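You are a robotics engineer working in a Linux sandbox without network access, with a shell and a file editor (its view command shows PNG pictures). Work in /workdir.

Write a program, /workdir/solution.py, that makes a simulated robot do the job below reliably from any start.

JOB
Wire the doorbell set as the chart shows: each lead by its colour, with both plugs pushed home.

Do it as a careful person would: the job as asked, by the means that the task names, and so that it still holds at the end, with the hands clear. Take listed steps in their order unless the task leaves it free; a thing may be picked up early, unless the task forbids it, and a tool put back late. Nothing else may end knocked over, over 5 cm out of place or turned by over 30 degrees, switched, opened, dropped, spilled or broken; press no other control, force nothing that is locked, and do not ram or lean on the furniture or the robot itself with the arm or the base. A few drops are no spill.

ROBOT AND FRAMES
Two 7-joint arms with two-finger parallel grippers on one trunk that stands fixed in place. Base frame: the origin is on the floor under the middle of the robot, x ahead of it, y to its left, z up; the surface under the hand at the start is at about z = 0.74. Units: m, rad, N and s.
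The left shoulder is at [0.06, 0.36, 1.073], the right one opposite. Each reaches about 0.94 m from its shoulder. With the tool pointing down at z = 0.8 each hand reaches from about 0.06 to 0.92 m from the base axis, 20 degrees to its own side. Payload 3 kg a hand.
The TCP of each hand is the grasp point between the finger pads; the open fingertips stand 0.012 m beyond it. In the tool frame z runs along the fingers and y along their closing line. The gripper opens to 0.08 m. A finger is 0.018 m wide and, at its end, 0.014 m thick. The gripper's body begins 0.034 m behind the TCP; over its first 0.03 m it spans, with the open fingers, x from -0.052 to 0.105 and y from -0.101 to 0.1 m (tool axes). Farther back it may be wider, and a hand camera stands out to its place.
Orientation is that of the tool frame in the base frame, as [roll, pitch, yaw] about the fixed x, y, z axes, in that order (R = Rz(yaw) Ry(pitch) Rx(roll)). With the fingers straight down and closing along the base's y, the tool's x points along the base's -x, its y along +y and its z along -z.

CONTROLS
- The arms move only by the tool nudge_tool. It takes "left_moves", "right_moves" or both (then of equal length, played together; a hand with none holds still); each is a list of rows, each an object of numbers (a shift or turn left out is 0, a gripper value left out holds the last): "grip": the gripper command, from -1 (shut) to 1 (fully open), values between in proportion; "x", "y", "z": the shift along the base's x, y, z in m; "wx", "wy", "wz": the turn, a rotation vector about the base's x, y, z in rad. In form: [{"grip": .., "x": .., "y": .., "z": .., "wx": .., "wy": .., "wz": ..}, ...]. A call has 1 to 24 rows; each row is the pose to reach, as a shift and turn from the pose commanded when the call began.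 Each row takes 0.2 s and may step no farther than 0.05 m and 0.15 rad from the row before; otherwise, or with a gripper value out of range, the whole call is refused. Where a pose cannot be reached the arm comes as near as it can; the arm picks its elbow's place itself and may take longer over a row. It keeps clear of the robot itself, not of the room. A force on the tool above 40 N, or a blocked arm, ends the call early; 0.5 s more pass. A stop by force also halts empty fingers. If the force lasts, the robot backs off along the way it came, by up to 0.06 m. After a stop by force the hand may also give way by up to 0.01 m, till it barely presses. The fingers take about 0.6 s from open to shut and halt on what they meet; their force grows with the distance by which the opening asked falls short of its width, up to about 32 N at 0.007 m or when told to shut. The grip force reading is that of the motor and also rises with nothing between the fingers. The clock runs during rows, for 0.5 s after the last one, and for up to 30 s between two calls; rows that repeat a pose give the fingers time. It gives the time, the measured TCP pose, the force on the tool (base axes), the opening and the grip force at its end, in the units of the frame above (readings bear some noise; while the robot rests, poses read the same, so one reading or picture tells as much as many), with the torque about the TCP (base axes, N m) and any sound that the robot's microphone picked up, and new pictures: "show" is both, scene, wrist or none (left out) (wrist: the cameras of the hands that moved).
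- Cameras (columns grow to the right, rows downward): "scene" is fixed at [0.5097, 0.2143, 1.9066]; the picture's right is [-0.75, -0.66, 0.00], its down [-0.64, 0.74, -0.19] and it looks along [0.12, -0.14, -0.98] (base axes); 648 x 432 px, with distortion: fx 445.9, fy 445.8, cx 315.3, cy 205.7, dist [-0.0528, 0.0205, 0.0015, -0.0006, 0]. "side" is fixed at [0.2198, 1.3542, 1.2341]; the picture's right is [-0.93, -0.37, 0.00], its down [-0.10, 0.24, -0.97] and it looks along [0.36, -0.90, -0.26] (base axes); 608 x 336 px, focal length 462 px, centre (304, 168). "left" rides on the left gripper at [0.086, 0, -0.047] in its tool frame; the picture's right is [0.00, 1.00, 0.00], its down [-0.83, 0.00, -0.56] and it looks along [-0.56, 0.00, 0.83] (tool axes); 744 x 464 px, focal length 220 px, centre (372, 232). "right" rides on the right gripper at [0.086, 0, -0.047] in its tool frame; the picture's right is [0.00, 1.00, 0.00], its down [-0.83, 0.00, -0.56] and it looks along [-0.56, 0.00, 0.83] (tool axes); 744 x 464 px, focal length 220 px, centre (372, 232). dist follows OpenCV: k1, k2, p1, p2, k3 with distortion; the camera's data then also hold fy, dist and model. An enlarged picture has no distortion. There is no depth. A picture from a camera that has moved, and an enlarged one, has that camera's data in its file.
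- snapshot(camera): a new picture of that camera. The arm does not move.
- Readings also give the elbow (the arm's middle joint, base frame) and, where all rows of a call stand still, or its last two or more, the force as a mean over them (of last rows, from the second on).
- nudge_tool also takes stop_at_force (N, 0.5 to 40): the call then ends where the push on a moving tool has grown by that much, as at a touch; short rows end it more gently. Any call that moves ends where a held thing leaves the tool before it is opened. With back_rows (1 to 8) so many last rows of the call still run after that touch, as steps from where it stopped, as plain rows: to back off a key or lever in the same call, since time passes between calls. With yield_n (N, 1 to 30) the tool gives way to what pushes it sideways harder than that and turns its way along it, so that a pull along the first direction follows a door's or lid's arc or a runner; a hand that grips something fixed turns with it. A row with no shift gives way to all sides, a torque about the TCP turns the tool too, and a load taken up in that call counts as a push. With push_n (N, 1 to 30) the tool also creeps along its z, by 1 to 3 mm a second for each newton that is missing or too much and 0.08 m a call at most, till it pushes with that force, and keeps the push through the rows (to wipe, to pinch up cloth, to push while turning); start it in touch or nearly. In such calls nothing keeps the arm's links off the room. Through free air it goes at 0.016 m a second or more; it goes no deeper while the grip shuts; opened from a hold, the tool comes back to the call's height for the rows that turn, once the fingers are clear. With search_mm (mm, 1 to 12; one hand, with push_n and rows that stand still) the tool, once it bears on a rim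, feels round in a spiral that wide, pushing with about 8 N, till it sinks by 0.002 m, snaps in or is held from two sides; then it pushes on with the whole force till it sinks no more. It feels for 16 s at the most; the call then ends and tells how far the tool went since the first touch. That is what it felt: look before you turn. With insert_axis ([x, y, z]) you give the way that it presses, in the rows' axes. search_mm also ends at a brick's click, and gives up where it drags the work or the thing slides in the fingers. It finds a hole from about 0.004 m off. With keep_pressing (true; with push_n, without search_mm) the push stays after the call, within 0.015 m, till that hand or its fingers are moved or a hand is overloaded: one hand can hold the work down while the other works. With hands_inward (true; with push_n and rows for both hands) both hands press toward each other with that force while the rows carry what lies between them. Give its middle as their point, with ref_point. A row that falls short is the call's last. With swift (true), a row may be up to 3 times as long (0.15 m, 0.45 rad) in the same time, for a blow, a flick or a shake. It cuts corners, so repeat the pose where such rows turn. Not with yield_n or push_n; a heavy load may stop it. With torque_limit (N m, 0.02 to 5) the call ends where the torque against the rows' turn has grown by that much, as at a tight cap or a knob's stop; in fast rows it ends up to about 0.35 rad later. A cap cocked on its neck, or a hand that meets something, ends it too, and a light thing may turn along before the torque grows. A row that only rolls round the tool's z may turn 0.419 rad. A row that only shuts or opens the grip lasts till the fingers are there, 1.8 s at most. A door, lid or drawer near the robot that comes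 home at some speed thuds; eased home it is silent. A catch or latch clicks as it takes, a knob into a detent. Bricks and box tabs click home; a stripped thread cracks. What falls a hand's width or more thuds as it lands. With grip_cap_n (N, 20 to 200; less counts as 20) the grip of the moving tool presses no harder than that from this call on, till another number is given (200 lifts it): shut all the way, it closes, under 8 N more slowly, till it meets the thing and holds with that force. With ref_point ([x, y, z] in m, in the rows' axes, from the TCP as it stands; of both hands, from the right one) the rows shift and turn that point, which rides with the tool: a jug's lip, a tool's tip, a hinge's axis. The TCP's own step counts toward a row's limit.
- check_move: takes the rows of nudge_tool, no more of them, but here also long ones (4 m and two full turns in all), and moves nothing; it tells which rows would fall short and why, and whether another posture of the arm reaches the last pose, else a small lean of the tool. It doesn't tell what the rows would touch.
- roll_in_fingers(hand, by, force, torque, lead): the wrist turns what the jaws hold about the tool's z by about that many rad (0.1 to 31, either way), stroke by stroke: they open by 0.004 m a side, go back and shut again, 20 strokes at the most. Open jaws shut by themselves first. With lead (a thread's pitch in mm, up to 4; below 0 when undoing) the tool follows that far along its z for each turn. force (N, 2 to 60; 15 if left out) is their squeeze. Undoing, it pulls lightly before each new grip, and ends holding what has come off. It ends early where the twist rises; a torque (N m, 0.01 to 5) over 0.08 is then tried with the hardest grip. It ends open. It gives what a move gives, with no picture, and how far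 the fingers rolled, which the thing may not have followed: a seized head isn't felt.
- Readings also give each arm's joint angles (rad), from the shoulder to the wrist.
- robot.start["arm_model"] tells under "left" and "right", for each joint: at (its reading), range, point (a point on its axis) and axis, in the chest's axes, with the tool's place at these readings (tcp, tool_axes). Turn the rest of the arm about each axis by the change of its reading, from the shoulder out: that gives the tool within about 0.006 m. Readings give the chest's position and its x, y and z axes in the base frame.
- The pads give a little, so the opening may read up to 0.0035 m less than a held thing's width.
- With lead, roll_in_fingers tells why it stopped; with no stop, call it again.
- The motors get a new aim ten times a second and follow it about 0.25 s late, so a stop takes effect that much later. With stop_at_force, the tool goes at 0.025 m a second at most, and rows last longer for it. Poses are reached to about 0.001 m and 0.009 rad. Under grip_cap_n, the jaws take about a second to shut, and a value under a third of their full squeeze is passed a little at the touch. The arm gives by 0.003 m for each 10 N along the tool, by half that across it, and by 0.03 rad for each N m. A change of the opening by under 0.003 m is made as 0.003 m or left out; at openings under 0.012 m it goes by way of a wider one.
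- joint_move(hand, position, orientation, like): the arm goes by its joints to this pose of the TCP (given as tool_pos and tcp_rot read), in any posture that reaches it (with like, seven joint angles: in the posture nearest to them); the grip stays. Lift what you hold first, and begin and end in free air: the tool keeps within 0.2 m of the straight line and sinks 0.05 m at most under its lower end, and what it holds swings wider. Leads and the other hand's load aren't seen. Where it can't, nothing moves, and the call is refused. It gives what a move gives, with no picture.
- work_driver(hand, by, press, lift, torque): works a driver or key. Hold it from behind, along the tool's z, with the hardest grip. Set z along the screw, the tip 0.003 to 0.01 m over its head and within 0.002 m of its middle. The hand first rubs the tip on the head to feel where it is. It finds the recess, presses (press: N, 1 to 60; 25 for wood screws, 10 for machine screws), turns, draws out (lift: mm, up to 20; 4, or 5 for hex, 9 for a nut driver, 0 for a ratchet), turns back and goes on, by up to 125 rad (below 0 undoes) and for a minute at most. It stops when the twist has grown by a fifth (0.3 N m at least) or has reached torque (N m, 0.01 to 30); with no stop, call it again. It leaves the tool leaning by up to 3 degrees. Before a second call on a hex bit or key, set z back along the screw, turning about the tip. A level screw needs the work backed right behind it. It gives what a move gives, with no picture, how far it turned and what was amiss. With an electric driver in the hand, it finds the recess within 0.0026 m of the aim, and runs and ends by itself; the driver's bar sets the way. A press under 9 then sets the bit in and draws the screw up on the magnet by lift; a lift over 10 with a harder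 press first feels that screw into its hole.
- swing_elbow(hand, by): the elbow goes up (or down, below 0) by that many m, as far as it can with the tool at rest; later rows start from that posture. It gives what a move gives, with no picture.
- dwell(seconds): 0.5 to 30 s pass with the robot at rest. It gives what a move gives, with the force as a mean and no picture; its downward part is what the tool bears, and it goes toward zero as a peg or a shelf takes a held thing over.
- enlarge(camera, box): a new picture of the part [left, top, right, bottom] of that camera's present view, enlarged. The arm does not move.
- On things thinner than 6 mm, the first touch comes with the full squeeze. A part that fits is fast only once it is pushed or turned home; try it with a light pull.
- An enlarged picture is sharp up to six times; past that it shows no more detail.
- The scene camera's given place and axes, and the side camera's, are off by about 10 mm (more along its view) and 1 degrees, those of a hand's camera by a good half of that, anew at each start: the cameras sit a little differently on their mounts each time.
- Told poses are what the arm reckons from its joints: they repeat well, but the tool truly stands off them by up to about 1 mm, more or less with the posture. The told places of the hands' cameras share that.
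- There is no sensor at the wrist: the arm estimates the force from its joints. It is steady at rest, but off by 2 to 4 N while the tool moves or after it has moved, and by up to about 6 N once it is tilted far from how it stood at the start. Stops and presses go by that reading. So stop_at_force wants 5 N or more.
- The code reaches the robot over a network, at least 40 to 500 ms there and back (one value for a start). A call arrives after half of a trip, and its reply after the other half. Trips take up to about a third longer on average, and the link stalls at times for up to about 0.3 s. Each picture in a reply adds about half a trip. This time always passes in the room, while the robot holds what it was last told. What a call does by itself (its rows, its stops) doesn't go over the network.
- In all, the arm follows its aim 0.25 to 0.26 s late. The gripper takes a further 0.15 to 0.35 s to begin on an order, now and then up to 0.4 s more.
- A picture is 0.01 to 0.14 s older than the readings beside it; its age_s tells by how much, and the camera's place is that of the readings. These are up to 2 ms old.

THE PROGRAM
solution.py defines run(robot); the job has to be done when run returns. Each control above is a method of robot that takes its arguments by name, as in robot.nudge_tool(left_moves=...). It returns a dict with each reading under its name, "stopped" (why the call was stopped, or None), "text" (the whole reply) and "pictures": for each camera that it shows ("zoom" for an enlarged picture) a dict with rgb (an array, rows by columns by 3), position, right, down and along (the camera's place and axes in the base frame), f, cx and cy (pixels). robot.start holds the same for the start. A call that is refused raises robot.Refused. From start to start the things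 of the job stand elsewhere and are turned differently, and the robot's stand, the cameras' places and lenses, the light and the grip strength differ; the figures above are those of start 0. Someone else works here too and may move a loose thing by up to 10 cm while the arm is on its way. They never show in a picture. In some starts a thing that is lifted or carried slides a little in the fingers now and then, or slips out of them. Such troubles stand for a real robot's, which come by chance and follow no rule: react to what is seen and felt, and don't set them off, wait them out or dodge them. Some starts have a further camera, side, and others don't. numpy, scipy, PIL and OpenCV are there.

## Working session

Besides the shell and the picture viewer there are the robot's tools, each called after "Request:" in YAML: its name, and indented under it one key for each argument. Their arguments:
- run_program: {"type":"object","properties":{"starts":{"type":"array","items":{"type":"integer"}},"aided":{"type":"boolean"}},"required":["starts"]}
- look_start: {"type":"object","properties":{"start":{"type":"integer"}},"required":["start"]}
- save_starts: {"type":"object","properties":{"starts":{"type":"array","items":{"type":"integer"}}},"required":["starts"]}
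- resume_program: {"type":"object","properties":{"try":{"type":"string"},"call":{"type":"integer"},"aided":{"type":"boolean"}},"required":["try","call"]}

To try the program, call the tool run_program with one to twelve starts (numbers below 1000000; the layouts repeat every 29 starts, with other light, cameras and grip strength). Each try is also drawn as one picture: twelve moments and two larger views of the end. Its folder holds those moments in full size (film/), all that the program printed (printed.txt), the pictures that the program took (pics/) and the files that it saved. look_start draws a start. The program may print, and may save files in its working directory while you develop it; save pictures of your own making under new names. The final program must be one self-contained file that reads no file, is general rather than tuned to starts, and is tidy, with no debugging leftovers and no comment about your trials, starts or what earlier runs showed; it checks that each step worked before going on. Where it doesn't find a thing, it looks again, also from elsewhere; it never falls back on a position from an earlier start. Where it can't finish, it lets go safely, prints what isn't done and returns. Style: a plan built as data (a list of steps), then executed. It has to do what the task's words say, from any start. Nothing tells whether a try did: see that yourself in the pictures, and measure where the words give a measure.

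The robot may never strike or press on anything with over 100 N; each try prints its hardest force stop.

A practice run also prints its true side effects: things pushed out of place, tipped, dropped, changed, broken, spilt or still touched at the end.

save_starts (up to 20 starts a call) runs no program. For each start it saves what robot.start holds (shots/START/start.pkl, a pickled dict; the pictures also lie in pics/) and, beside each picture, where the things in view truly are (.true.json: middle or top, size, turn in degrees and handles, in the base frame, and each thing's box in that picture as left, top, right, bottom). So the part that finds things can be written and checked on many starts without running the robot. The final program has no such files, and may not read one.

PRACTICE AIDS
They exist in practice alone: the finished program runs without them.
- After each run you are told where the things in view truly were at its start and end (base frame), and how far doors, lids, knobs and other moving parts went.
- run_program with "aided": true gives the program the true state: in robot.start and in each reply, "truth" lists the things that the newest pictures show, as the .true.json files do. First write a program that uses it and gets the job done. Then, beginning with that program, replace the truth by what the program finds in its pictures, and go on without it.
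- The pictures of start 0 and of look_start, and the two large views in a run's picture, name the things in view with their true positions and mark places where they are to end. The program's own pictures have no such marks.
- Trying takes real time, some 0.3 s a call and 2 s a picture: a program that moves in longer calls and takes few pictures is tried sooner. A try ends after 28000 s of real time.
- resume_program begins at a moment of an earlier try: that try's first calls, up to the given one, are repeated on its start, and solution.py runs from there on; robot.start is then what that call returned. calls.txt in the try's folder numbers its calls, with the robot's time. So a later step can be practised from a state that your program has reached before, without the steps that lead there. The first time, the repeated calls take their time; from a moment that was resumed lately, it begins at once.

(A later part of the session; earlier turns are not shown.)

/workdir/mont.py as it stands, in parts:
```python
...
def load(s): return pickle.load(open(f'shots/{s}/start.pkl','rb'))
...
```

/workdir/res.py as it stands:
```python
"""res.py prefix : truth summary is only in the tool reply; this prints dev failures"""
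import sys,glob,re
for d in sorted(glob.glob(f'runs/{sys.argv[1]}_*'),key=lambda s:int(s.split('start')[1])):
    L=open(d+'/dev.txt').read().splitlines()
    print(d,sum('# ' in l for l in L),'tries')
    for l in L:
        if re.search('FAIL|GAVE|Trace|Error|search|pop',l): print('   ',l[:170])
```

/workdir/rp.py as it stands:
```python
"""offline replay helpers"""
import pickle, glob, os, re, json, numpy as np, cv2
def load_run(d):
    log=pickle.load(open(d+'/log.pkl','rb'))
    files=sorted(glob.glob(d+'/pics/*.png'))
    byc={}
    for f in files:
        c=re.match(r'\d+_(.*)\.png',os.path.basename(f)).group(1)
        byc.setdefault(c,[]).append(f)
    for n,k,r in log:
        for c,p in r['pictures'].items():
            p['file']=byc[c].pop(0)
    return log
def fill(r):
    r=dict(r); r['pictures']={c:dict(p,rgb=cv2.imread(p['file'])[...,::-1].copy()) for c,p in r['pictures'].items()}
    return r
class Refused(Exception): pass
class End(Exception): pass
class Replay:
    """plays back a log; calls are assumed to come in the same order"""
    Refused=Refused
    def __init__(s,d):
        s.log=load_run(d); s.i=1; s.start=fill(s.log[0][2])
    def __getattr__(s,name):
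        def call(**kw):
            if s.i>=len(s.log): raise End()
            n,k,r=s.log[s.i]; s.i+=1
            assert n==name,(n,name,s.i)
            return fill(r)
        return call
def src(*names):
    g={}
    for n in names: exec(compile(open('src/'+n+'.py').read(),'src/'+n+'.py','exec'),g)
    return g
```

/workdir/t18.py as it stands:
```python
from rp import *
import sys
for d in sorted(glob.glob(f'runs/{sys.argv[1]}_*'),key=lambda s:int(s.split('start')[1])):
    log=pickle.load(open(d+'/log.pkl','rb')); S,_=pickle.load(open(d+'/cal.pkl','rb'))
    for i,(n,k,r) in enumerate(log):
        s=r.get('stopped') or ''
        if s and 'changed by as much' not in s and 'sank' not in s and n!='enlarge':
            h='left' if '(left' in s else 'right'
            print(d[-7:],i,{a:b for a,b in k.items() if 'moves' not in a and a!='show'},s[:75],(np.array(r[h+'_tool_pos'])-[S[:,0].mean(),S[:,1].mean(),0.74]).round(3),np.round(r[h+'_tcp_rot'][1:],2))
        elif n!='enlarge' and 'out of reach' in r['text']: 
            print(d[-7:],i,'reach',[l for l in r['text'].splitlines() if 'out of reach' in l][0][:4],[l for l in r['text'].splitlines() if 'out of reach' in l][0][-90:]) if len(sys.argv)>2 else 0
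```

Request:
run_program:
  starts: [120,121,122,123,124,125,126,127,128,130,131,139]

```text
start 120: the program ran to its end; ended at 727 s after 348 calls; force stops 0; side effects: none; picture: runs/014_start120/film.png
truly, at the start (base frame, m): green lead middle [0.531, -0.464, 0.744]; green plug middle [0.507, -0.311, 0.747], turned 51.0 degrees; green plug middle [0.573, -0.315, 0.747], turned 8.0 degrees; white lead middle [0.475, 0.129, 0.743]; white plug middle [0.441, -0.021, 0.747], turned 170.0 degrees; white plug middle [0.491, -0.024, 0.747], turned 16.0 degrees; blue lead middle [0.634, 0.033, 0.743]; blue plug middle [0.584, -0.105, 0.747], turned 152.0 degrees; blue plug middle [0.63, -0.124, 0.747], turned -14.0 degrees; red lead middle [0.569, -0.349, 0.743]; red plug middle [0.505, -0.215, 0.747], turned 16.0 degrees; red plug middle [0.552, -0.193, 0.747], turned -171.0 degrees; wiring chart middle [0.914, -0.009, 0.873], turned -90.0 degrees
truly, at the end (base frame, m): green lead middle [0.538, 0.064, 0.753]; green plug middle [0.663, 0.23, 0.77], turned 105.0 degrees; green plug middle [0.663, -0.102, 0.77], turned -67.0 degrees; white lead middle [0.531, -0.065, 0.751]; white plug middle [0.663, -0.214, 0.77], turned -92.0 degrees; white plug middle [0.663, 0.09, 0.77], turned -89.0 degrees; blue lead middle [0.533, -0.203, 0.751]; blue plug middle [0.663, -0.35, 0.77], turned -162.0 degrees; blue plug middle [0.663, -0.046, 0.77], turned 86.0 degrees; red lead middle [0.538, -0.324, 0.752]; red plug middle [0.663, -0.158, 0.77], turned 75.0 degrees; red plug middle [0.663, -0.49, 0.77], turned 52.0 degrees
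All leads are wired as the chart shows.

start 121: the program ran to its end; ended at 983 s after 442 calls; force stops 2, the hardest at 40 N; side effects: none; picture: runs/014_start121/film.png
truly, at the start (base frame, m): green lead middle [0.677, -0.379, 0.744]; green plug middle [0.559, -0.28, 0.747], turned -146.0 degrees; green plug middle [0.598, -0.248, 0.747], turned -147.0 degrees; white lead middle [0.536, 0.014, 0.743]; white plug middle [0.596, -0.128, 0.747], turned -154.0 degrees; white plug middle [0.638, -0.101, 0.747], turned -154.0 degrees; blue lead middle [0.697, 0.138, 0.743]; blue plug middle [0.623, 0.004, 0.747], turned 151.0 degrees; blue plug middle [0.67, -0.013, 0.747], turned -3.0 degrees; red lead middle [0.649, -0.417, 0.744]; red plug middle [0.692, -0.27, 0.747], turned -28.0 degrees; red plug middle [0.738, -0.291, 0.748], turned -83.0 degrees
truly, at the end (base frame, m): green lead middle [0.638, 0.067, 0.753]; green plug middle [0.763, 0.23, 0.77], turned 85.0 degrees; green plug middle [0.763, -0.102, 0.77], turned 65.0 degrees; white lead middle [0.632, -0.058, 0.752]; white plug middle [0.763, -0.214, 0.77], turned 95.0 degrees; white plug middle [0.763, 0.09, 0.77], turned 89.0 degrees; blue lead middle [0.633, -0.197, 0.75]; blue plug middle [0.763, -0.35, 0.77], turned -110.0 degrees; blue plug middle [0.763, -0.046, 0.77], turned 15.0 degrees; red lead middle [0.637, -0.325, 0.755]; red plug middle [0.763, -0.49, 0.77], turned -114.0 degrees; red plug middle [0.763, -0.158, 0.77], turned 127.0 degrees
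All leads are wired as the chart shows.

start 122: the program ran to its end; ended at 656 s after 321 calls; force stops 0; side effects: none; picture: runs/014_start122/film.png
truly, at the start (base frame, m): green lead middle [0.587, -0.135, 0.743]; green plug middle [0.573, 0.018, 0.747], turned 169.0 degrees; green plug middle [0.622, 0.014, 0.747], turned 5.0 degrees; white lead middle [0.673, 0.348, 0.745]; white plug middle [0.559, 0.246, 0.747], turned 135.0 degrees; white plug middle [0.597, 0.215, 0.747], turned -27.0 degrees; blue lead middle [0.652, 0.286, 0.743]; blue plug middle [0.62, 0.134, 0.747], turned 168.0 degrees; blue plug middle [0.67, 0.135, 0.747], turned -1.0 degrees; red lead middle [0.656, -0.266, 0.743]; red plug middle [0.701, -0.119, 0.747], turned 147.0 degrees; red plug middle [0.746, -0.141, 0.747], turned 139.0 degrees
truly, at the end (base frame, m): green lead middle [0.649, 0.198, 0.765]; green plug middle [0.763, 0.38, 0.77], turned -92.0 degrees; green plug middle [0.763, 0.048, 0.77], turned 45.0 degrees; white lead middle [0.631, 0.091, 0.752]; white plug middle [0.763, -0.064, 0.77], turned 112.0 degrees; white plug middle [0.763, 0.24, 0.77], turned -87.0 degrees; blue lead middle [0.632, -0.051, 0.751]; blue plug middle [0.763, -0.2, 0.77], turned -92.0 degrees; blue plug middle [0.763, 0.104, 0.77], turned -89.0 degrees; red lead middle [0.638, -0.175, 0.753]; red plug middle [0.763, -0.008, 0.77], turned -86.0 degrees; red plug middle [0.763, -0.34, 0.77], turned -88.0 degrees
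All leads are wired as the chart shows.

start 123: the program ran to its end; ended at 886 s after 420 calls; force stops 0; side effects: none; picture: runs/014_start123/film.png
truly, at the start (base frame, m): green lead middle [0.602, -0.158, 0.743]; green plug middle [0.57, -0.008, 0.747], turned 176.0 degrees; green plug middle [0.62, -0.006, 0.747], turned 26.0 degrees; white lead middle [0.651, 0.1, 0.743]; white plug middle [0.659, -0.054, 0.747], turned 28.0 degrees; white plug middle [0.708, -0.041, 0.747], turned 25.0 degrees; blue lead middle [0.631, 0.183, 0.756]; blue plug middle [0.666, 0.039, 0.748], turned -148.0 degrees; blue plug middle [0.733, 0.062, 0.748], turned -137.0 degrees; red lead middle [0.725, -0.347, 0.743]; red plug middle [0.666, -0.205, 0.747], turned -174.0 degrees; red plug middle [0.715, -0.193, 0.747], turned 179.0 degrees
truly, at the end (base frame, m): green lead middle [0.649, 0.148, 0.765]; green plug middle [0.763, 0.33, 0.77], turned -42.0 degrees; green plug middle [0.763, -0.002, 0.77], turned -71.0 degrees; white lead middle [0.632, 0.037, 0.751]; white plug middle [0.763, 0.19, 0.77], turned 90.0 degrees; white plug middle [0.763, -0.114, 0.77], turned -34.0 degrees; blue lead middle [0.66, -0.096, 0.754]; blue plug middle [0.763, -0.25, 0.77], turned -66.0 degrees; blue plug middle [0.763, 0.054, 0.77], turned 43.0 degrees; red lead middle [0.638, -0.224, 0.754]; red plug middle [0.763, -0.058, 0.77], turned 89.0 degrees; red plug middle [0.763, -0.39, 0.77], turned 86.0 degrees
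All leads are wired as the chart shows.

start 124: the program ran to its end; ended at 879 s after 369 calls; force stops 0; side effects: none; picture: runs/014_start124/film.png
truly, at the start (base frame, m): green lead middle [0.561, -0.235, 0.743]; green plug middle [0.557, -0.116, 0.747], turned -153.0 degrees; green plug middle [0.599, -0.088, 0.747], turned 40.0 degrees; white lead middle [0.503, 0.115, 0.744]; white plug middle [0.458, -0.034, 0.747], turned -2.0 degrees; white plug middle [0.508, -0.037, 0.747], turned 2.0 degrees; blue lead middle [0.549, 0.165, 0.744]; blue plug middle [0.555, 0.012, 0.747], turned -177.0 degrees; blue plug middle [0.604, 0.021, 0.747], turned 26.0 degrees; red lead middle [0.601, -0.391, 0.743]; red plug middle [0.584, -0.238, 0.747], turned 171.0 degrees; red plug middle [0.634, -0.241, 0.747], turned 163.0 degrees
truly, at the end (base frame, m): green lead middle [0.544, 0.124, 0.754]; green plug middle [0.663, 0.28, 0.77], turned -75.0 degrees; green plug middle [0.663, -0.052, 0.77], turned 8.0 degrees; white lead middle [0.541, -0.013, 0.755]; white plug middle [0.663, -0.164, 0.77], turned -90.0 degrees; white plug middle [0.663, 0.14, 0.77], turned 93.0 degrees; blue lead middle [0.532, -0.147, 0.75]; blue plug middle [0.663, -0.3, 0.77], turned 145.0 degrees; blue plug middle [0.663, 0.004, 0.77], turned 90.0 degrees; red lead middle [0.538, -0.273, 0.753]; red plug middle [0.663, -0.108, 0.77], turned -101.0 degrees; red plug middle [0.663, -0.44, 0.77], turned -6.0 degrees
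All leads are wired as the chart shows.

start 125: the program ran to its end; ended at 755 s after 374 calls; force stops 0; side effects: none; picture: runs/014_start125/film.png
truly, at the start (base frame, m): green lead middle [0.646, -0.117, 0.743]; green plug middle [0.626, 0.025, 0.747], turned -172.0 degrees; green plug middle [0.675, 0.038, 0.747], turned 21.0 degrees; white lead middle [0.635, 0.365, 0.743]; white plug middle [0.614, 0.213, 0.747], turned 168.0 degrees; white plug middle [0.663, 0.215, 0.748], turned -129.0 degrees; blue lead middle [0.684, 0.265, 0.743]; blue plug middle [0.63, 0.122, 0.747], turned 144.0 degrees; blue plug middle [0.679, 0.112, 0.747], turned 31.0 degrees; red lead middle [0.715, -0.186, 0.743]; red plug middle [0.695, -0.04, 0.747], turned -178.0 degrees; red plug middle [0.745, -0.032, 0.747], turned -178.0 degrees
truly, at the end (base frame, m): green lead middle [0.674, 0.206, 0.758]; green plug middle [0.763, 0.38, 0.77], turned -32.0 degrees; green plug middle [0.763, 0.048, 0.77], turned 90.0 degrees; white lead middle [0.633, 0.085, 0.751]; white plug middle [0.763, -0.064, 0.77], turned 89.0 degrees; white plug middle [0.763, 0.24, 0.77], turned -104.0 degrees; blue lead middle [0.631, -0.046, 0.751]; blue plug middle [0.763, -0.2, 0.77], turned -89.0 degrees; blue plug middle [0.763, 0.104, 0.77], turned -83.0 degrees; red lead middle [0.639, -0.166, 0.752]; red plug middle [0.763, -0.008, 0.77], turned 89.0 degrees; red plug middle [0.763, -0.34, 0.77], turned 58.0 degrees
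All leads are wired as the chart shows.

start 126: the program ran to its end; ended at 968 s after 418 calls; force stops 0; side effects: none; picture: runs/014_start126/film.png
truly, at the start (base frame, m): green lead middle [0.625, -0.11, 0.743]; green plug middle [0.584, 0.038, 0.747], turned 178.0 degrees; green plug middle [0.634, 0.044, 0.747], turned 52.0 degrees; white lead middle [0.526, 0.396, 0.743]; white plug middle [0.511, 0.243, 0.747], turned 177.0 degrees; white plug middle [0.561, 0.247, 0.747], turned 169.0 degrees; blue lead middle [0.591, 0.262, 0.743]; blue plug middle [0.567, 0.106, 0.747], turned -165.0 degrees; blue plug middle [0.613, 0.126, 0.747], turned 37.0 degrees; red lead middle [0.634, -0.289, 0.744]; red plug middle [0.639, -0.135, 0.748], turned -143.0 degrees; red plug middle [0.687, -0.145, 0.747], turned 136.0 degrees
truly, at the end (base frame, m): green lead middle [0.626, 0.214, 0.76]; green plug middle [0.713, 0.38, 0.77], turned 96.0 degrees; green plug middle [0.713, 0.048, 0.77], turned 93.0 degrees; white lead middle [0.596, 0.061, 0.757]; white plug middle [0.713, 0.24, 0.77], turned -89.0 degrees; white plug middle [0.713, -0.064, 0.77], turned 86.0 degrees; blue lead middle [0.587, -0.034, 0.75]; blue plug middle [0.713, -0.2, 0.77], turned -90.0 degrees; blue plug middle [0.713, 0.104, 0.77], turned -134.0 degrees; red lead middle [0.588, -0.175, 0.751]; red plug middle [0.713, -0.008, 0.77], turned -94.0 degrees; red plug middle [0.713, -0.34, 0.77], turned -91.0 degrees
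All leads are wired as the chart shows.

start 127: the program ran to its end; ended at 1166 s after 559 calls; force stops 0; side effects: none; picture: runs/014_start127/film.png
truly, at the start (base frame, m): green lead middle [0.598, -0.303, 0.743]; green plug middle [0.612, -0.15, 0.747], turned 159.0 degrees; green plug middle [0.66, -0.162, 0.747], turned -3.0 degrees; white lead middle [0.638, 0.159, 0.743]; white plug middle [0.538, 0.043, 0.747], turned 142.0 degrees; white plug middle [0.58, 0.017, 0.747], turned 120.0 degrees; blue lead middle [0.717, 0.137, 0.744]; blue plug middle [0.64, 0.008, 0.747], turned 148.0 degrees; blue plug middle [0.686, -0.014, 0.747], turned -18.0 degrees; red lead middle [0.629, -0.451, 0.743]; red plug middle [0.674, -0.304, 0.747], turned 147.0 degrees; red plug middle [0.718, -0.326, 0.747], turned 140.0 degrees
truly, at the end (base frame, m): green lead middle [0.638, 0.065, 0.752]; green plug middle [0.763, 0.23, 0.77], turned 87.0 degrees; green plug middle [0.763, -0.102, 0.77], turned -91.0 degrees; white lead middle [0.632, -0.071, 0.752]; white plug middle [0.763, -0.214, 0.77], turned 87.0 degrees; white plug middle [0.763, 0.09, 0.77], turned 95.0 degrees; blue lead middle [0.631, -0.199, 0.751]; blue plug middle [0.763, -0.35, 0.77], turned 101.0 degrees; blue plug middle [0.763, -0.046, 0.77], turned -84.0 degrees; red lead middle [0.652, -0.324, 0.765]; red plug middle [0.763, -0.49, 0.77], turned 93.0 degrees; red plug middle [0.763, -0.158, 0.77], turned 92.0 degrees
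All leads are wired as the chart shows.

start 128: the program ran to its end; ended at 722 s after 333 calls; force stops 0; side effects: none; picture: runs/014_start128/film.png
truly, at the start (base frame, m): green lead middle [0.548, -0.199, 0.743]; green plug middle [0.602, -0.055, 0.747], turned 143.0 degrees; green plug middle [0.645, -0.08, 0.747], turned -22.0 degrees; white lead middle [0.512, 0.252, 0.742]; white plug middle [0.537, 0.1, 0.747], turned -167.0 degrees; white plug middle [0.584, 0.116, 0.747], turned -167.0 degrees; blue lead middle [0.704, 0.2, 0.743]; blue plug middle [0.687, 0.047, 0.747], turned 174.0 degrees; blue plug middle [0.737, 0.05, 0.747], turned 20.0 degrees; red lead middle [0.611, -0.309, 0.743]; red plug middle [0.666, -0.166, 0.747], turned 143.0 degrees; red plug middle [0.709, -0.191, 0.747], turned 135.0 degrees
truly, at the end (base frame, m): green lead middle [0.638, 0.114, 0.752]; green plug middle [0.763, 0.28, 0.77], turned -93.0 degrees; green plug middle [0.763, -0.052, 0.77], turned 86.0 degrees; white lead middle [0.631, -0.013, 0.751]; white plug middle [0.763, -0.164, 0.77], turned 95.0 degrees; white plug middle [0.763, 0.14, 0.77], turned 175.0 degrees; blue lead middle [0.632, -0.15, 0.751]; blue plug middle [0.763, -0.3, 0.77], turned 157.0 degrees; blue plug middle [0.763, 0.004, 0.77], turned 103.0 degrees; red lead middle [0.638, -0.275, 0.753]; red plug middle [0.763, -0.108, 0.77], turned 33.0 degrees; red plug middle [0.763, -0.44, 0.77], turned 8.0 degrees
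All leads are wired as the chart shows.

start 130: the program ran to its end; ended at 1127 s after 515 calls; force stops 0; side effects: none; picture: runs/014_start130/film.png
truly, at the start (base frame, m): green lead middle [0.621, -0.262, 0.743]; green plug middle [0.625, -0.141, 0.747], turned -156.0 degrees; green plug middle [0.667, -0.116, 0.747], turned 37.0 degrees; white lead middle [0.645, 0.077, 0.743]; white plug middle [0.545, -0.038, 0.747], turned -21.0 degrees; white plug middle [0.586, -0.067, 0.747], turned -22.0 degrees; blue lead middle [0.672, 0.155, 0.744]; blue plug middle [0.655, 0.003, 0.747], turned 174.0 degrees; blue plug middle [0.704, 0.005, 0.747], turned 5.0 degrees; red lead middle [0.647, -0.334, 0.743]; red plug middle [0.677, -0.184, 0.747], turned 153.0 degrees; red plug middle [0.724, -0.202, 0.747], turned 145.0 degrees
truly, at the end (base frame, m): green lead middle [0.676, 0.066, 0.755]; green plug middle [0.763, -0.102, 0.77], turned 89.0 degrees; green plug middle [0.763, 0.23, 0.77], turned 86.0 degrees; white lead middle [0.632, -0.068, 0.751]; white plug middle [0.763, -0.214, 0.77], turned 176.0 degrees; white plug middle [0.763, 0.09, 0.769], turned -114.0 degrees; blue lead middle [0.633, -0.199, 0.752]; blue plug middle [0.763, -0.046, 0.77], turned 73.0 degrees; blue plug middle [0.763, -0.35, 0.77], turned 7.0 degrees; red lead middle [0.637, -0.323, 0.753]; red plug middle [0.763, -0.158, 0.77], turned 86.0 degrees; red plug middle [0.763, -0.49, 0.77], turned 13.0 degrees
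All leads are wired as the chart shows.

start 131: the program ran to its end; ended at 818 s after 357 calls; force stops 0; side effects: none; picture: runs/014_start131/film.png
truly, at the start (base frame, m): green lead middle [0.598, -0.298, 0.743]; green plug middle [0.524, -0.164, 0.747], turned -168.0 degrees; green plug middle [0.571, -0.148, 0.747], turned 32.0 degrees; white lead middle [0.463, 0.051, 0.743]; white plug middle [0.43, -0.099, 0.747], turned 170.0 degrees; white plug middle [0.48, -0.101, 0.747], turned 17.0 degrees; blue lead middle [0.546, 0.216, 0.743]; blue plug middle [0.575, 0.065, 0.747], turned -170.0 degrees; blue plug middle [0.622, 0.082, 0.747], turned 35.0 degrees; red lead middle [0.602, -0.446, 0.743]; red plug middle [0.537, -0.316, 0.747], turned -156.0 degrees; red plug middle [0.583, -0.29, 0.747], turned -159.0 degrees
truly, at the end (base frame, m): green lead middle [0.538, 0.068, 0.755]; green plug middle [0.663, -0.102, 0.77], turned 105.0 degrees; green plug middle [0.663, 0.23, 0.77], turned -155.0 degrees; white lead middle [0.532, -0.06, 0.751]; white plug middle [0.663, -0.214, 0.77], turned -94.0 degrees; white plug middle [0.663, 0.09, 0.77], turned -73.0 degrees; blue lead middle [0.533, -0.195, 0.751]; blue plug middle [0.663, -0.35, 0.77], turned -87.0 degrees; blue plug middle [0.663, -0.046, 0.77], turned 95.0 degrees; red lead middle [0.538, -0.32, 0.752]; red plug middle [0.663, -0.158, 0.77], turned -90.0 degrees; red plug middle [0.663, -0.49, 0.77], turned -25.0 degrees
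All leads are wired as the chart shows.

start 139: the program ran to its end; ended at 992 s after 467 calls; force stops 0; side effects: none; picture: runs/014_start139/film.png
truly, at the start (base frame, m): green lead middle [0.632, -0.26, 0.743]; green plug middle [0.604, -0.129, 0.747], turned -156.0 degrees; green plug middle [0.647, -0.104, 0.747], turned 37.0 degrees; white lead middle [0.435, -0.009, 0.719]; white plug middle [0.461, -0.158, 0.747], turned -157.0 degrees; white plug middle [0.509, -0.132, 0.747], turned -150.0 degrees; blue lead middle [0.7, 0.176, 0.743]; blue plug middle [0.659, 0.039, 0.747], turned 148.0 degrees; blue plug middle [0.705, 0.018, 0.747], turned -10.0 degrees; red lead middle [0.691, -0.411, 0.743]; red plug middle [0.656, -0.262, 0.747], turned 178.0 degrees; red plug middle [0.705, -0.257, 0.747], turned 174.0 degrees
truly, at the end (base frame, m): green lead middle [0.592, 0.077, 0.753]; green plug middle [0.713, 0.23, 0.77], turned 96.0 degrees; green plug middle [0.713, -0.102, 0.77], turned -103.0 degrees; white lead middle [0.582, -0.056, 0.751]; white plug middle [0.713, -0.214, 0.77], turned -89.0 degrees; white plug middle [0.713, 0.09, 0.77], turned 84.0 degrees; blue lead middle [0.595, -0.179, 0.75]; blue plug middle [0.713, -0.35, 0.77], turned 94.0 degrees; blue plug middle [0.713, -0.046, 0.77], turned -90.0 degrees; red lead middle [0.589, -0.322, 0.752]; red plug middle [0.713, -0.158, 0.77], turned 91.0 degrees; red plug middle [0.713, -0.49, 0.77], turned -80.0 degrees
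All leads are wired as the chart shows.
```

```bash
cd /workdir && python res.py 014; python t18.py 014 | cut -c1-250
```

```text
runs/014_start120 24 tries
runs/014_start121 30 tries
    [202] FAIL the white plug was not seen clearly
runs/014_start122 22 tries
runs/014_start123 28 tries
runs/014_start124 26 tries
    [82] FAIL the lead is not squarely between the fingers
runs/014_start125 25 tries
runs/014_start126 28 tries
    [24] FAIL the lead is not squarely between the fingers
    [149] FAIL the lead is not squarely between the fingers
runs/014_start127 42 tries
    [227] FAIL the left hand cannot reach there
    [338] search [] [  1.207  -4.09    5.69   -1.113 -18.144] [-4.9, 0.9, 3.0] None
    [338] FAIL the plug did not snap in
    [384] carried None 0.0029 [0.9, 0.8, 3.0] ['heard: pop']
    [391] FAIL the lead is not squarely between the fingers
runs/014_start128 23 tries
runs/014_start130 38 tries
    [192] search [] [ -3.053  -0.27    3.118  -2.389 -10.982] [-9.2, -2.3, 1.3] None
    [192] FAIL the plug did not snap in
    [271] carried None 0.0022 [-3.7, 0.8, 0.1] ['heard: pop']
    [308] FAIL the lead is not squarely between the fingers
    [376] FAIL the green plug lies otherwise than it seemed
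runs/014_start131 24 tries
runs/014_start139 32 tries
    [237] FAIL the blue plug lies otherwise than it seemed
    [243] FAIL the blue plug lies otherwise than it seemed
tart121 116 {'stop_at_force': 6} stopped in row 6 (left hand): the force on the tool passed its limit at 40  [-0.266  0.478  0.013] [-0.    2.74]
tart121 343 {'stop_at_force': 6} stopped in row 8 (right hand): the force on the tool passed its limit at 40 [-0.11  -0.356  0.012] [-0.   -2.08]
tart124 82 {} stopped in row 14 (left hand): the held thing left the tool; the commanded  [-0.148  0.17   0.257] [ 0.35 -2.3 ]
```

```bash
cd /workdir && python - <<'EOF'
import pickle,numpy as np
np.set_printoptions(precision=4,suppress=True,linewidth=200)
log=pickle.load(open('runs/014_start121/log.pkl','rb'))
for c,h in ((116,'left'),(343,'right')):
    for i in range(c-2,c+3):
        n,k,r=log[i]
        rows=k.get(h+'_moves',[])
        print(i,n,{a:b for a,b in k.items() if 'moves' not in a},len(rows),np.array(r[h+'_tool_pos']),r[h+'_wrist_force'],r[h+'_finger_gap'],(r['stopped'] or '')[:200])
    print()
EOF
grep -E '^\[(1[01][0-9]|3[34][0-9])\]' runs/014_start121/dev.txt | cut -c1-200
```

```text
114 nudge_tool {'show': 'none'} 3 [0.5118 0.346  0.7766] [-0.8, -1.6, -0.4] 0.027 
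115 nudge_tool {'show': 'none', 'stop_at_force': 9} 5 [0.5119 0.3468 0.7568] [0.7, -1.9, -0.2] 0.027 
116 nudge_tool {'show': 'none', 'stop_at_force': 6} 9 [0.5119 0.347  0.7526] [-1.0, -0.7, 3.1] 0.027 stopped in row 6 (left hand): the force on the tool passed its limit at 40 N (the readings are from after the stop); the commanded pose is now the measured one
117 nudge_tool {} 3 [0.512  0.3466 0.7537] [0.3, -1.1, -0.5] 0.0029 
118 nudge_tool {'show': 'none'} 22 [0.6367 0.139  1.1177] [-0.8, -0.9, -1.2] 0.0029 

341 nudge_tool {'show': 'none'} 3 [ 0.6676 -0.4871  0.7767] [-0.4, -0.6, -0.4] 0.0296 
342 nudge_tool {'show': 'none', 'stop_at_force': 9} 5 [ 0.6683 -0.4865  0.7569] [-0.1, 2.5, 1.1] 0.0296 
343 nudge_tool {'show': 'none', 'stop_at_force': 6} 9 [ 0.6679 -0.4864  0.752 ] [-1.5, 3.2, 2.3] 0.0268 stopped in row 8 (right hand): the force on the tool passed its limit at 40 N (the readings are from after the stop); the commanded pose is now the measured one
344 nudge_tool {} 3 [ 0.6679 -0.4862  0.7531] [-0.6, 2.9, 0.3] 0.0027 
345 nudge_tool {'show': 'none'} 14 [ 0.6429 -0.5205  0.7704] [-0.2, 1.2, 1.5] 0.0027 

[100] shut 0.0012 0.003 34.0 [-1.5, 1.0, 2.9]
[101] carried None 0.003 [0.0, 1.4, 0.4] []
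[103] carried None 0.003 [-1.5, 1.9, 1.6] []
[108] lies red 2 [0.051 0.12  0.126 0.069]
[108] ok lay_out ['red']
[108] # haul white t=268 [ 0.501  0.351 -0.981] 2.7 left cable 0.0 [0.01  0.006] 0.6 [ 0.643  0.119 -1.05 ] [0.511 0.349]
[113] cable 1.0 0.0 0.0 -0.0
[116] down True 0.0005 [-1.0, -0.7, 3.1]
[117] shut 0.0016 0.0029 34.3 [0.3, -1.1, -0.5]
[119] carried None 0.0029 [-1.1, -0.7, -1.2] []
[330] carried None 0.003 [-1.6, 1.4, 0.5] []
[335] lies red 3 [0.079 0.127 0.014 0.092]
[335] ok lay_out ['red']
[335] # red 0 t=776 [ 0.689 -0.45   1.067] 5.8 right cable [-0.04   0.001] -0.2 0.0 [ 0.648 -0.481  1.467]
[340] cable 1.0 0.001 0.004 0.15
[343] down True -0.0001 [-1.5, 3.2, 2.3]
[344] shut 0.001 0.0027 34.2 [-0.6, 2.9, 0.3]
[345] carried None 0.0027 [-0.2, 1.2, 1.5] []
```

```bash
cd /workdir && for s in 127 130; do echo == $s; grep -E '# |FAIL|pop|search' runs/014_start$s/dev.txt | grep -v press | cut -c1-170 | sed -n '6,60p'; done
```

```text
== 127
[107] # haul blue t=246 [ 0.52   0.129 -1.193] 0.9 left cable 0.0 [0.001 0.002] 1.2 [ 0.644 -0.1   -1.05 ] [0.512 0.13 ]
[124] # haul white t=283 [ 0.581  0.309 -1.499] 1.4 left cable 0.0 [-0.014 -0.01 ] -1.1 [ 0.664  0.12  -1.05 ] [0.532 0.35 ]
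[143] # haul white t=327 [ 0.546  0.379 -1.325] 1.0 left cable 0.0 [0.    0.001] 1.3 [ 0.664  0.09  -1.05 ] [0.532 0.32 ]
[161] # blue 5 t=366 [ 0.667 -0.072 -1.018] 0.6 right sides [-0.005  0.   ] 0 0.25 None
[177] # blue 1 t=399 [ 0.626 -0.089 -0.941] 2.9 right sides [-0.005  0.   ] 0 0.33 None
[193] # white 2 t=433 [ 0.648  0.116 -0.676] 3.8 right sides [-0.005  0.   ] 0 0.25 None
[210] # white 6 t=470 [0.731 0.118 0.73 ] 5.7 right cable [-0.056 -0.   ] -0.0 0.0 [0.649 0.145 1.53 ]
[226] # white 6 t=506 [0.65  0.147 1.534] -3.2 left sides [-0.005  0.   ] 0 0.33 None
[227] FAIL the left hand cannot reach there
[229] # white 6 t=514 [0.65  0.147 1.536] -1.9 right sides [-0.005  0.   ] 0 0.33 None
[246] # green 7 t=551 [ 0.721  0.362 -0.959] 1.3 left sides [-0.005  0.   ] 0 0.33 None
[261] # green 4 t=580 [ 0.667  0.242 -0.353] 6.8 left sides [0 0] 0 0.2 [ 0.669  0.12  -0.353]
[275] # green 4 t=606 [ 0.668  0.121 -0.314] -1.3 right sides [-0.005  0.   ] 0 0.25 None
[292] # haul red t=642 [ 0.519 -0.711  0.931] 1.9 right cable 0.0 [ 0.002 -0.003] -1.2 [ 0.669 -0.42   1.05 ] [ 0.537 -0.649]
[310] # red 0 t=678 [ 0.723 -0.454  1.096] 6.5 right cable [-0.068  0.003] -0.1 0.0 [ 0.589 -0.355  1.896]
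[325] # red 0 t=709 [ 0.589 -0.353  1.908] -2.6 right sides [-0.005  0.   ] 0 0.33 None
[338] search [] [  1.207  -4.09    5.69   -1.113 -18.144] [-4.9, 0.9, 3.0] None
[338] FAIL the plug did not snap in
[343] # red 0 t=762 [ 0.65  -0.416  0.784] 1.6 right cable [-0.044  0.001] 0.1 0.0 [ 0.629 -0.38   0.784]
[358] # red 0 t=789 [ 0.625 -0.376  0.913] -2.9 right sides [-0.005  0.   ] 0 0.33 None
[373] # red 3 t=820 [ 0.511 -0.55  -2.752] 11.1 right cable [-0.076 -0.028] -0.4 0.0 [ 0.589 -0.38  -3.952]
[384] carried None 0.0029 [0.9, 0.8, 3.0] ['heard: pop']
[391] FAIL the lead is not squarely between the fingers
[438] # red 0 t=940 [ 0.755 -0.517 -0.337] 6.8 right cable [-0.091  0.027] -0.4 0.0 [ 0.669 -0.58  -0.737]
[453] # red 0 t=971 [ 0.663 -0.563 -1.003] 0.6 right ends [0 0] 1.6 0.0 [ 0.609 -0.58  -1.403]
[467] # red 0 t=998 [ 0.611 -0.579 -1.5  ] -2.9 right sides [-0.005  0.   ] 0 0.33 None
[483] # red 3 t=1032 [ 0.695 -0.558 -0.439] 4.2 right sides [-0.005  0.   ] 0 0.25 None
== 130
[108] # haul white t=268 [ 0.584 -0.099 -1.353] 1.9 left cable 0.0 [-0.    -0.002] -1.6 [ 0.663  0.15  -1.05 ] [0.531 0.379]
[128] # haul blue t=316 [ 0.525  0.208 -0.874] 1.8 right cable 0.0 [0.002 0.004] 1.2 [ 0.643 -0.16  -1.05 ] [0.511 0.069]
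[147] # blue 1 t=363 [ 0.633 -0.16  -0.896] 2.1 right sides [-0.005  0.   ] 0 0.33 None
[163] # blue 5 t=399 [ 0.721 -0.105  0.548] 1.8 right sides [-0.009  0.   ] 0 0.25 None
[179] # white 2 t=435 [ 0.549  0.125 -0.777] 3.9 right sides [-0.005  0.   ] 0 0.25 None
[192] search [] [ -3.053  -0.27    3.118  -2.389 -10.982] [-9.2, -2.3, 1.3] None
[192] FAIL the plug did not snap in
[199] # white 2 t=497 [ 0.646 -0.213 -0.002] -3.8 right sides [-0.005  0.   ] 0 0.25 None
[215] # white 6 t=530 [0.725 0.177 0.821] 7.8 left cable [-0.1  -0.01] 3.4 0.0 [0.648 0.145 1.621]
[230] # white 6 t=562 [0.656 0.148 1.739] -2.9 right sides [-0.005  0.   ] 0 0.33 None
[247] # green 7 t=600 [ 0.706  0.401 -0.068] 1.7 left sides [-0.005  0.   ] 0 0.33 None
[262] # green 4 t=630 [0.709 0.285 1.248] 11.2 left cable [-0.051 -0.006] 4.4 0.0 [0.588 0.245 1.248]
[271] carried None 0.0022 [-3.7, 0.8, 0.1] ['heard: pop']
[308] FAIL the lead is not squarely between the fingers
[312] # green 4 t=720 [0.646 0.187 0.252] 3.4 right sides [-0.005  0.   ] 0 0.25 None
[329] # green 7 t=759 [0.72  0.232 2.09 ] 5.5 left ends [0 0] -1.6 0.15 [0.648 0.245 0.89 ]
[343] # green 7 t=787 [0.638 0.245 2.16 ] 3.3 left cable [-0.047  0.011] -0.8 0.0 [0.608 0.22  0.96 ]
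[358] # green 7 t=818 [0.575 0.239 2.046] 2.1 left cable [-0.04   0.009] -0.8 0.0 [0.668 0.195 0.846]
[373] # green 7 t=850 [0.673 0.224 1.517] 1.9 left sides [-0.005  0.   ] 0 0.33 None
[376] FAIL the green plug lies otherwise than it seemed
[378] # green 7 t=864 [0.673 0.224 1.509] 3.1 left cable [-0.041  0.006] -0.6 0.0 [0.628 0.17  0.709]
[393] # green 7 t=893 [0.642 0.22  1.567] 1.2 left sides [-0.005  0.   ] 0 0.33 None
[409] # red 0 t=927 [ 0.702 -0.52   0.94 ] 0.4 right sides [-0.005  0.   ] 0 0.33 None
[424] # red 3 t=958 [ 0.62  -0.478  0.64 ] 8.3 right cable [-0.048  0.001] 0.1 0.0 [ 0.628 -0.38   1.04 ]
[439] # red 3 t=988 [ 0.624 -0.376  1.049] 3.2 right sides [-0.005  0.   ] 0 0.25 None
```

```bash
cd /workdir && python - <<'EOF'
import pickle,numpy as np,glob,re,collections
np.set_printoptions(precision=4,suppress=True,linewidth=200)
for d in sorted(glob.glob('runs/01[234]_*')):
    try: log=pickle.load(open(d+'/log.pkl','rb'))
    except Exception: continue
    out=[]
    for i,(n,k,r) in enumerate(log):
        if k.get('stop_at_force')==6 and r.get('stopped'):
            m=re.search(r'row (\d+).*?(\d+(?:\.\d+)?) N',r['stopped'])
            out.append((m.group(1)+':'+m.group(2)) if m else '?')
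    print(d[5:],' '.join(out))
log=pickle.load(open('runs/014_start121/log.pkl','rb'))
print([r['stopped'] for n,k,r in log if k.get('stop_at_force')==6 and r.get('stopped')][0])
EOF
```

```text
012_start0 ? ? ? ? ? ?
012_start1 ? ? ? ? ? ? ? ? ? ? ? ?
012_start11 ? ? ? ? ? ? ? ? ?
012_start17 ? ? ? ? ? ? ?
012_start20 ? ? ? ? ? ? ?
012_start23 ? ? ? ? ? ? ? ? ? ? 6:40 ? ?
012_start27 ? ? ? ? ? ? ? ? ?
012_start3 6:40 ? ? ? ? ? ? ? ? ? ?
012_start4 ? ? ? ? ? ?
012_start5 ? ? ? ? ? ?
012_start7 ? ? ? ? ? ? ?
012_start8 ? ? ? ? ? ? ? ? ? ? ? ? ? ?
013_start29 ? ? ? ? ? ?
013_start30 ? ? ? ? ?
013_start31 ? ? ? ? ? ? ?
013_start32 ? ? ? ? ? ?
013_start42 ? ? ? ? ? ? ? ?
013_start46 ? ? ? ? ? ? ? ? ? ? ? ? ?
013_start49 ? ? ? ? ? ? ? ? ? ?
013_start50 ? ? ? ? ? ? ? ? ?
013_start51 ? ? ? ? ? ? ? ? ? ? ? ?
013_start52 ? ? ? ? ? ? ?
013_start55 ? ? ? ? ? ? ? ? ? ?
013_start57 ? ? ? ? ? ? ? ? ? ? ? ?
014_start120 ? ? ? ? ? ? ? ?
014_start121 ? ? ? ? ? 6:40 ? ? ? ? 8:40
014_start122 ? ? ? ? ? ?
014_start123 ? ? ? ? ? ? ? ? ? ? ?
014_start124 ? ? ? ? ? ? ? ?
014_start125 ? ? ? ? ? ? ?
014_start126 ? ? ? ? ? ? ? ? ? ? ? ?
014_start127 ? ? ? ? ? ? ? ? ? ? ? ? ? ?
014_start128 ? ? ? ? ? ? ?
014_start130 ? ? ? ? ? ? ? ? ? ? ? ? ?
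014_start131 ? ? ? ? ? ? ? ?
014_start139 ? ? ? ? ? ? ? ? ? ? ? ? ? ?
stopped in row 7 (left hand): the force on the tool changed by as much as was asked; the commanded pose now lies on the row's line, as far along as the tool got
```

```bash
cd /workdir && python - <<'EOF'
import pickle,numpy as np,glob,re,collections
c=collections.Counter()
for d in sorted(glob.glob('runs/*')):
    try: log=pickle.load(open(d+'/log.pkl','rb'))
    except Exception: continue
    for i,(n,k,r) in enumerate(log):
        m=re.search(r'limit at (\d+) N',r.get('stopped') or '')
        if m:
            rows=k.get('left_moves') or k.get('right_moves') or []
            st=np.linalg.norm([rows[0].get(a,0) for a in 'xyz']) if rows else -1
            print(d[5:],i,m.group(1),{a:b for a,b in k.items() if 'moves' not in a and a!='show'},round(float(st),4))
EOF
```

```text
010_start11 62 40 {} 0.0198
010_start16 103 40 {} 0.0198
010_start2 116 40 {} 0.0196
010_start20 39 40 {'stop_at_force': 9} 0.0048
010_start20 75 40 {'push_n': 20, 'search_mm': 5, 'insert_axis': [1, 0, 0]} 0.0
010_start20 148 40 {} 0.0198
010_start20 176 40 {} 0.0196
010_start20 294 40 {} 0.0169
010_start20 295 40 {} 0.0165
010_start20 296 40 {} 0.0163
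010_start20 310 40 {'push_n': 20, 'search_mm': 5, 'insert_axis': [1, 0, 0]} 0.0
010_start20 326 40 {} 0.0151
010_start23 89 40 {} 0.0196
010_start4 108 40 {} 0.0198
010_start4 135 40 {'stop_at_force': 24} 0.003
010_start8 39 40 {} 0.0
011_start1 193 40 {} 0.0
011_start1 217 40 {} 0.0
011_start17 29 40 {} 0.0
011_start20 77 40 {} 0.0
011_start20 253 40 {} 0.0
011_start23 45 40 {} 0.0
011_start27 14 40 {} 0.0
011_start27 246 40 {} 0.0
011_start3 418 40 {} 0.0
011_start4 14 40 {} 0.0
011_start4 214 40 {} 0.0
011_start7 124 40 {'stop_at_force': 5} 0.0011
011_start8 350 40 {} 0.0
012_start0 251 40 {} 0.0
012_start17 256 40 {'stop_at_force': 9} 0.0048
012_start23 326 40 {'stop_at_force': 6} 0.0013
012_start3 16 40 {'stop_at_force': 6} 0.0013
012_start3 181 40 {} 0.0
012_start4 411 40 {} 0.0
012_start5 15 40 {'stop_at_force': 9} 0.0047
014_start121 116 40 {'stop_at_force': 6} 0.0012
014_start121 343 40 {'stop_at_force': 6} 0.0012
```

```bash
cd /workdir && python t30.py 014 '^\[(310|325|343|358|373|438|453|467)\] # red|^\[(262|329|343|358|378|179)\] # (green|white)' 127,130
```

```text
14
```

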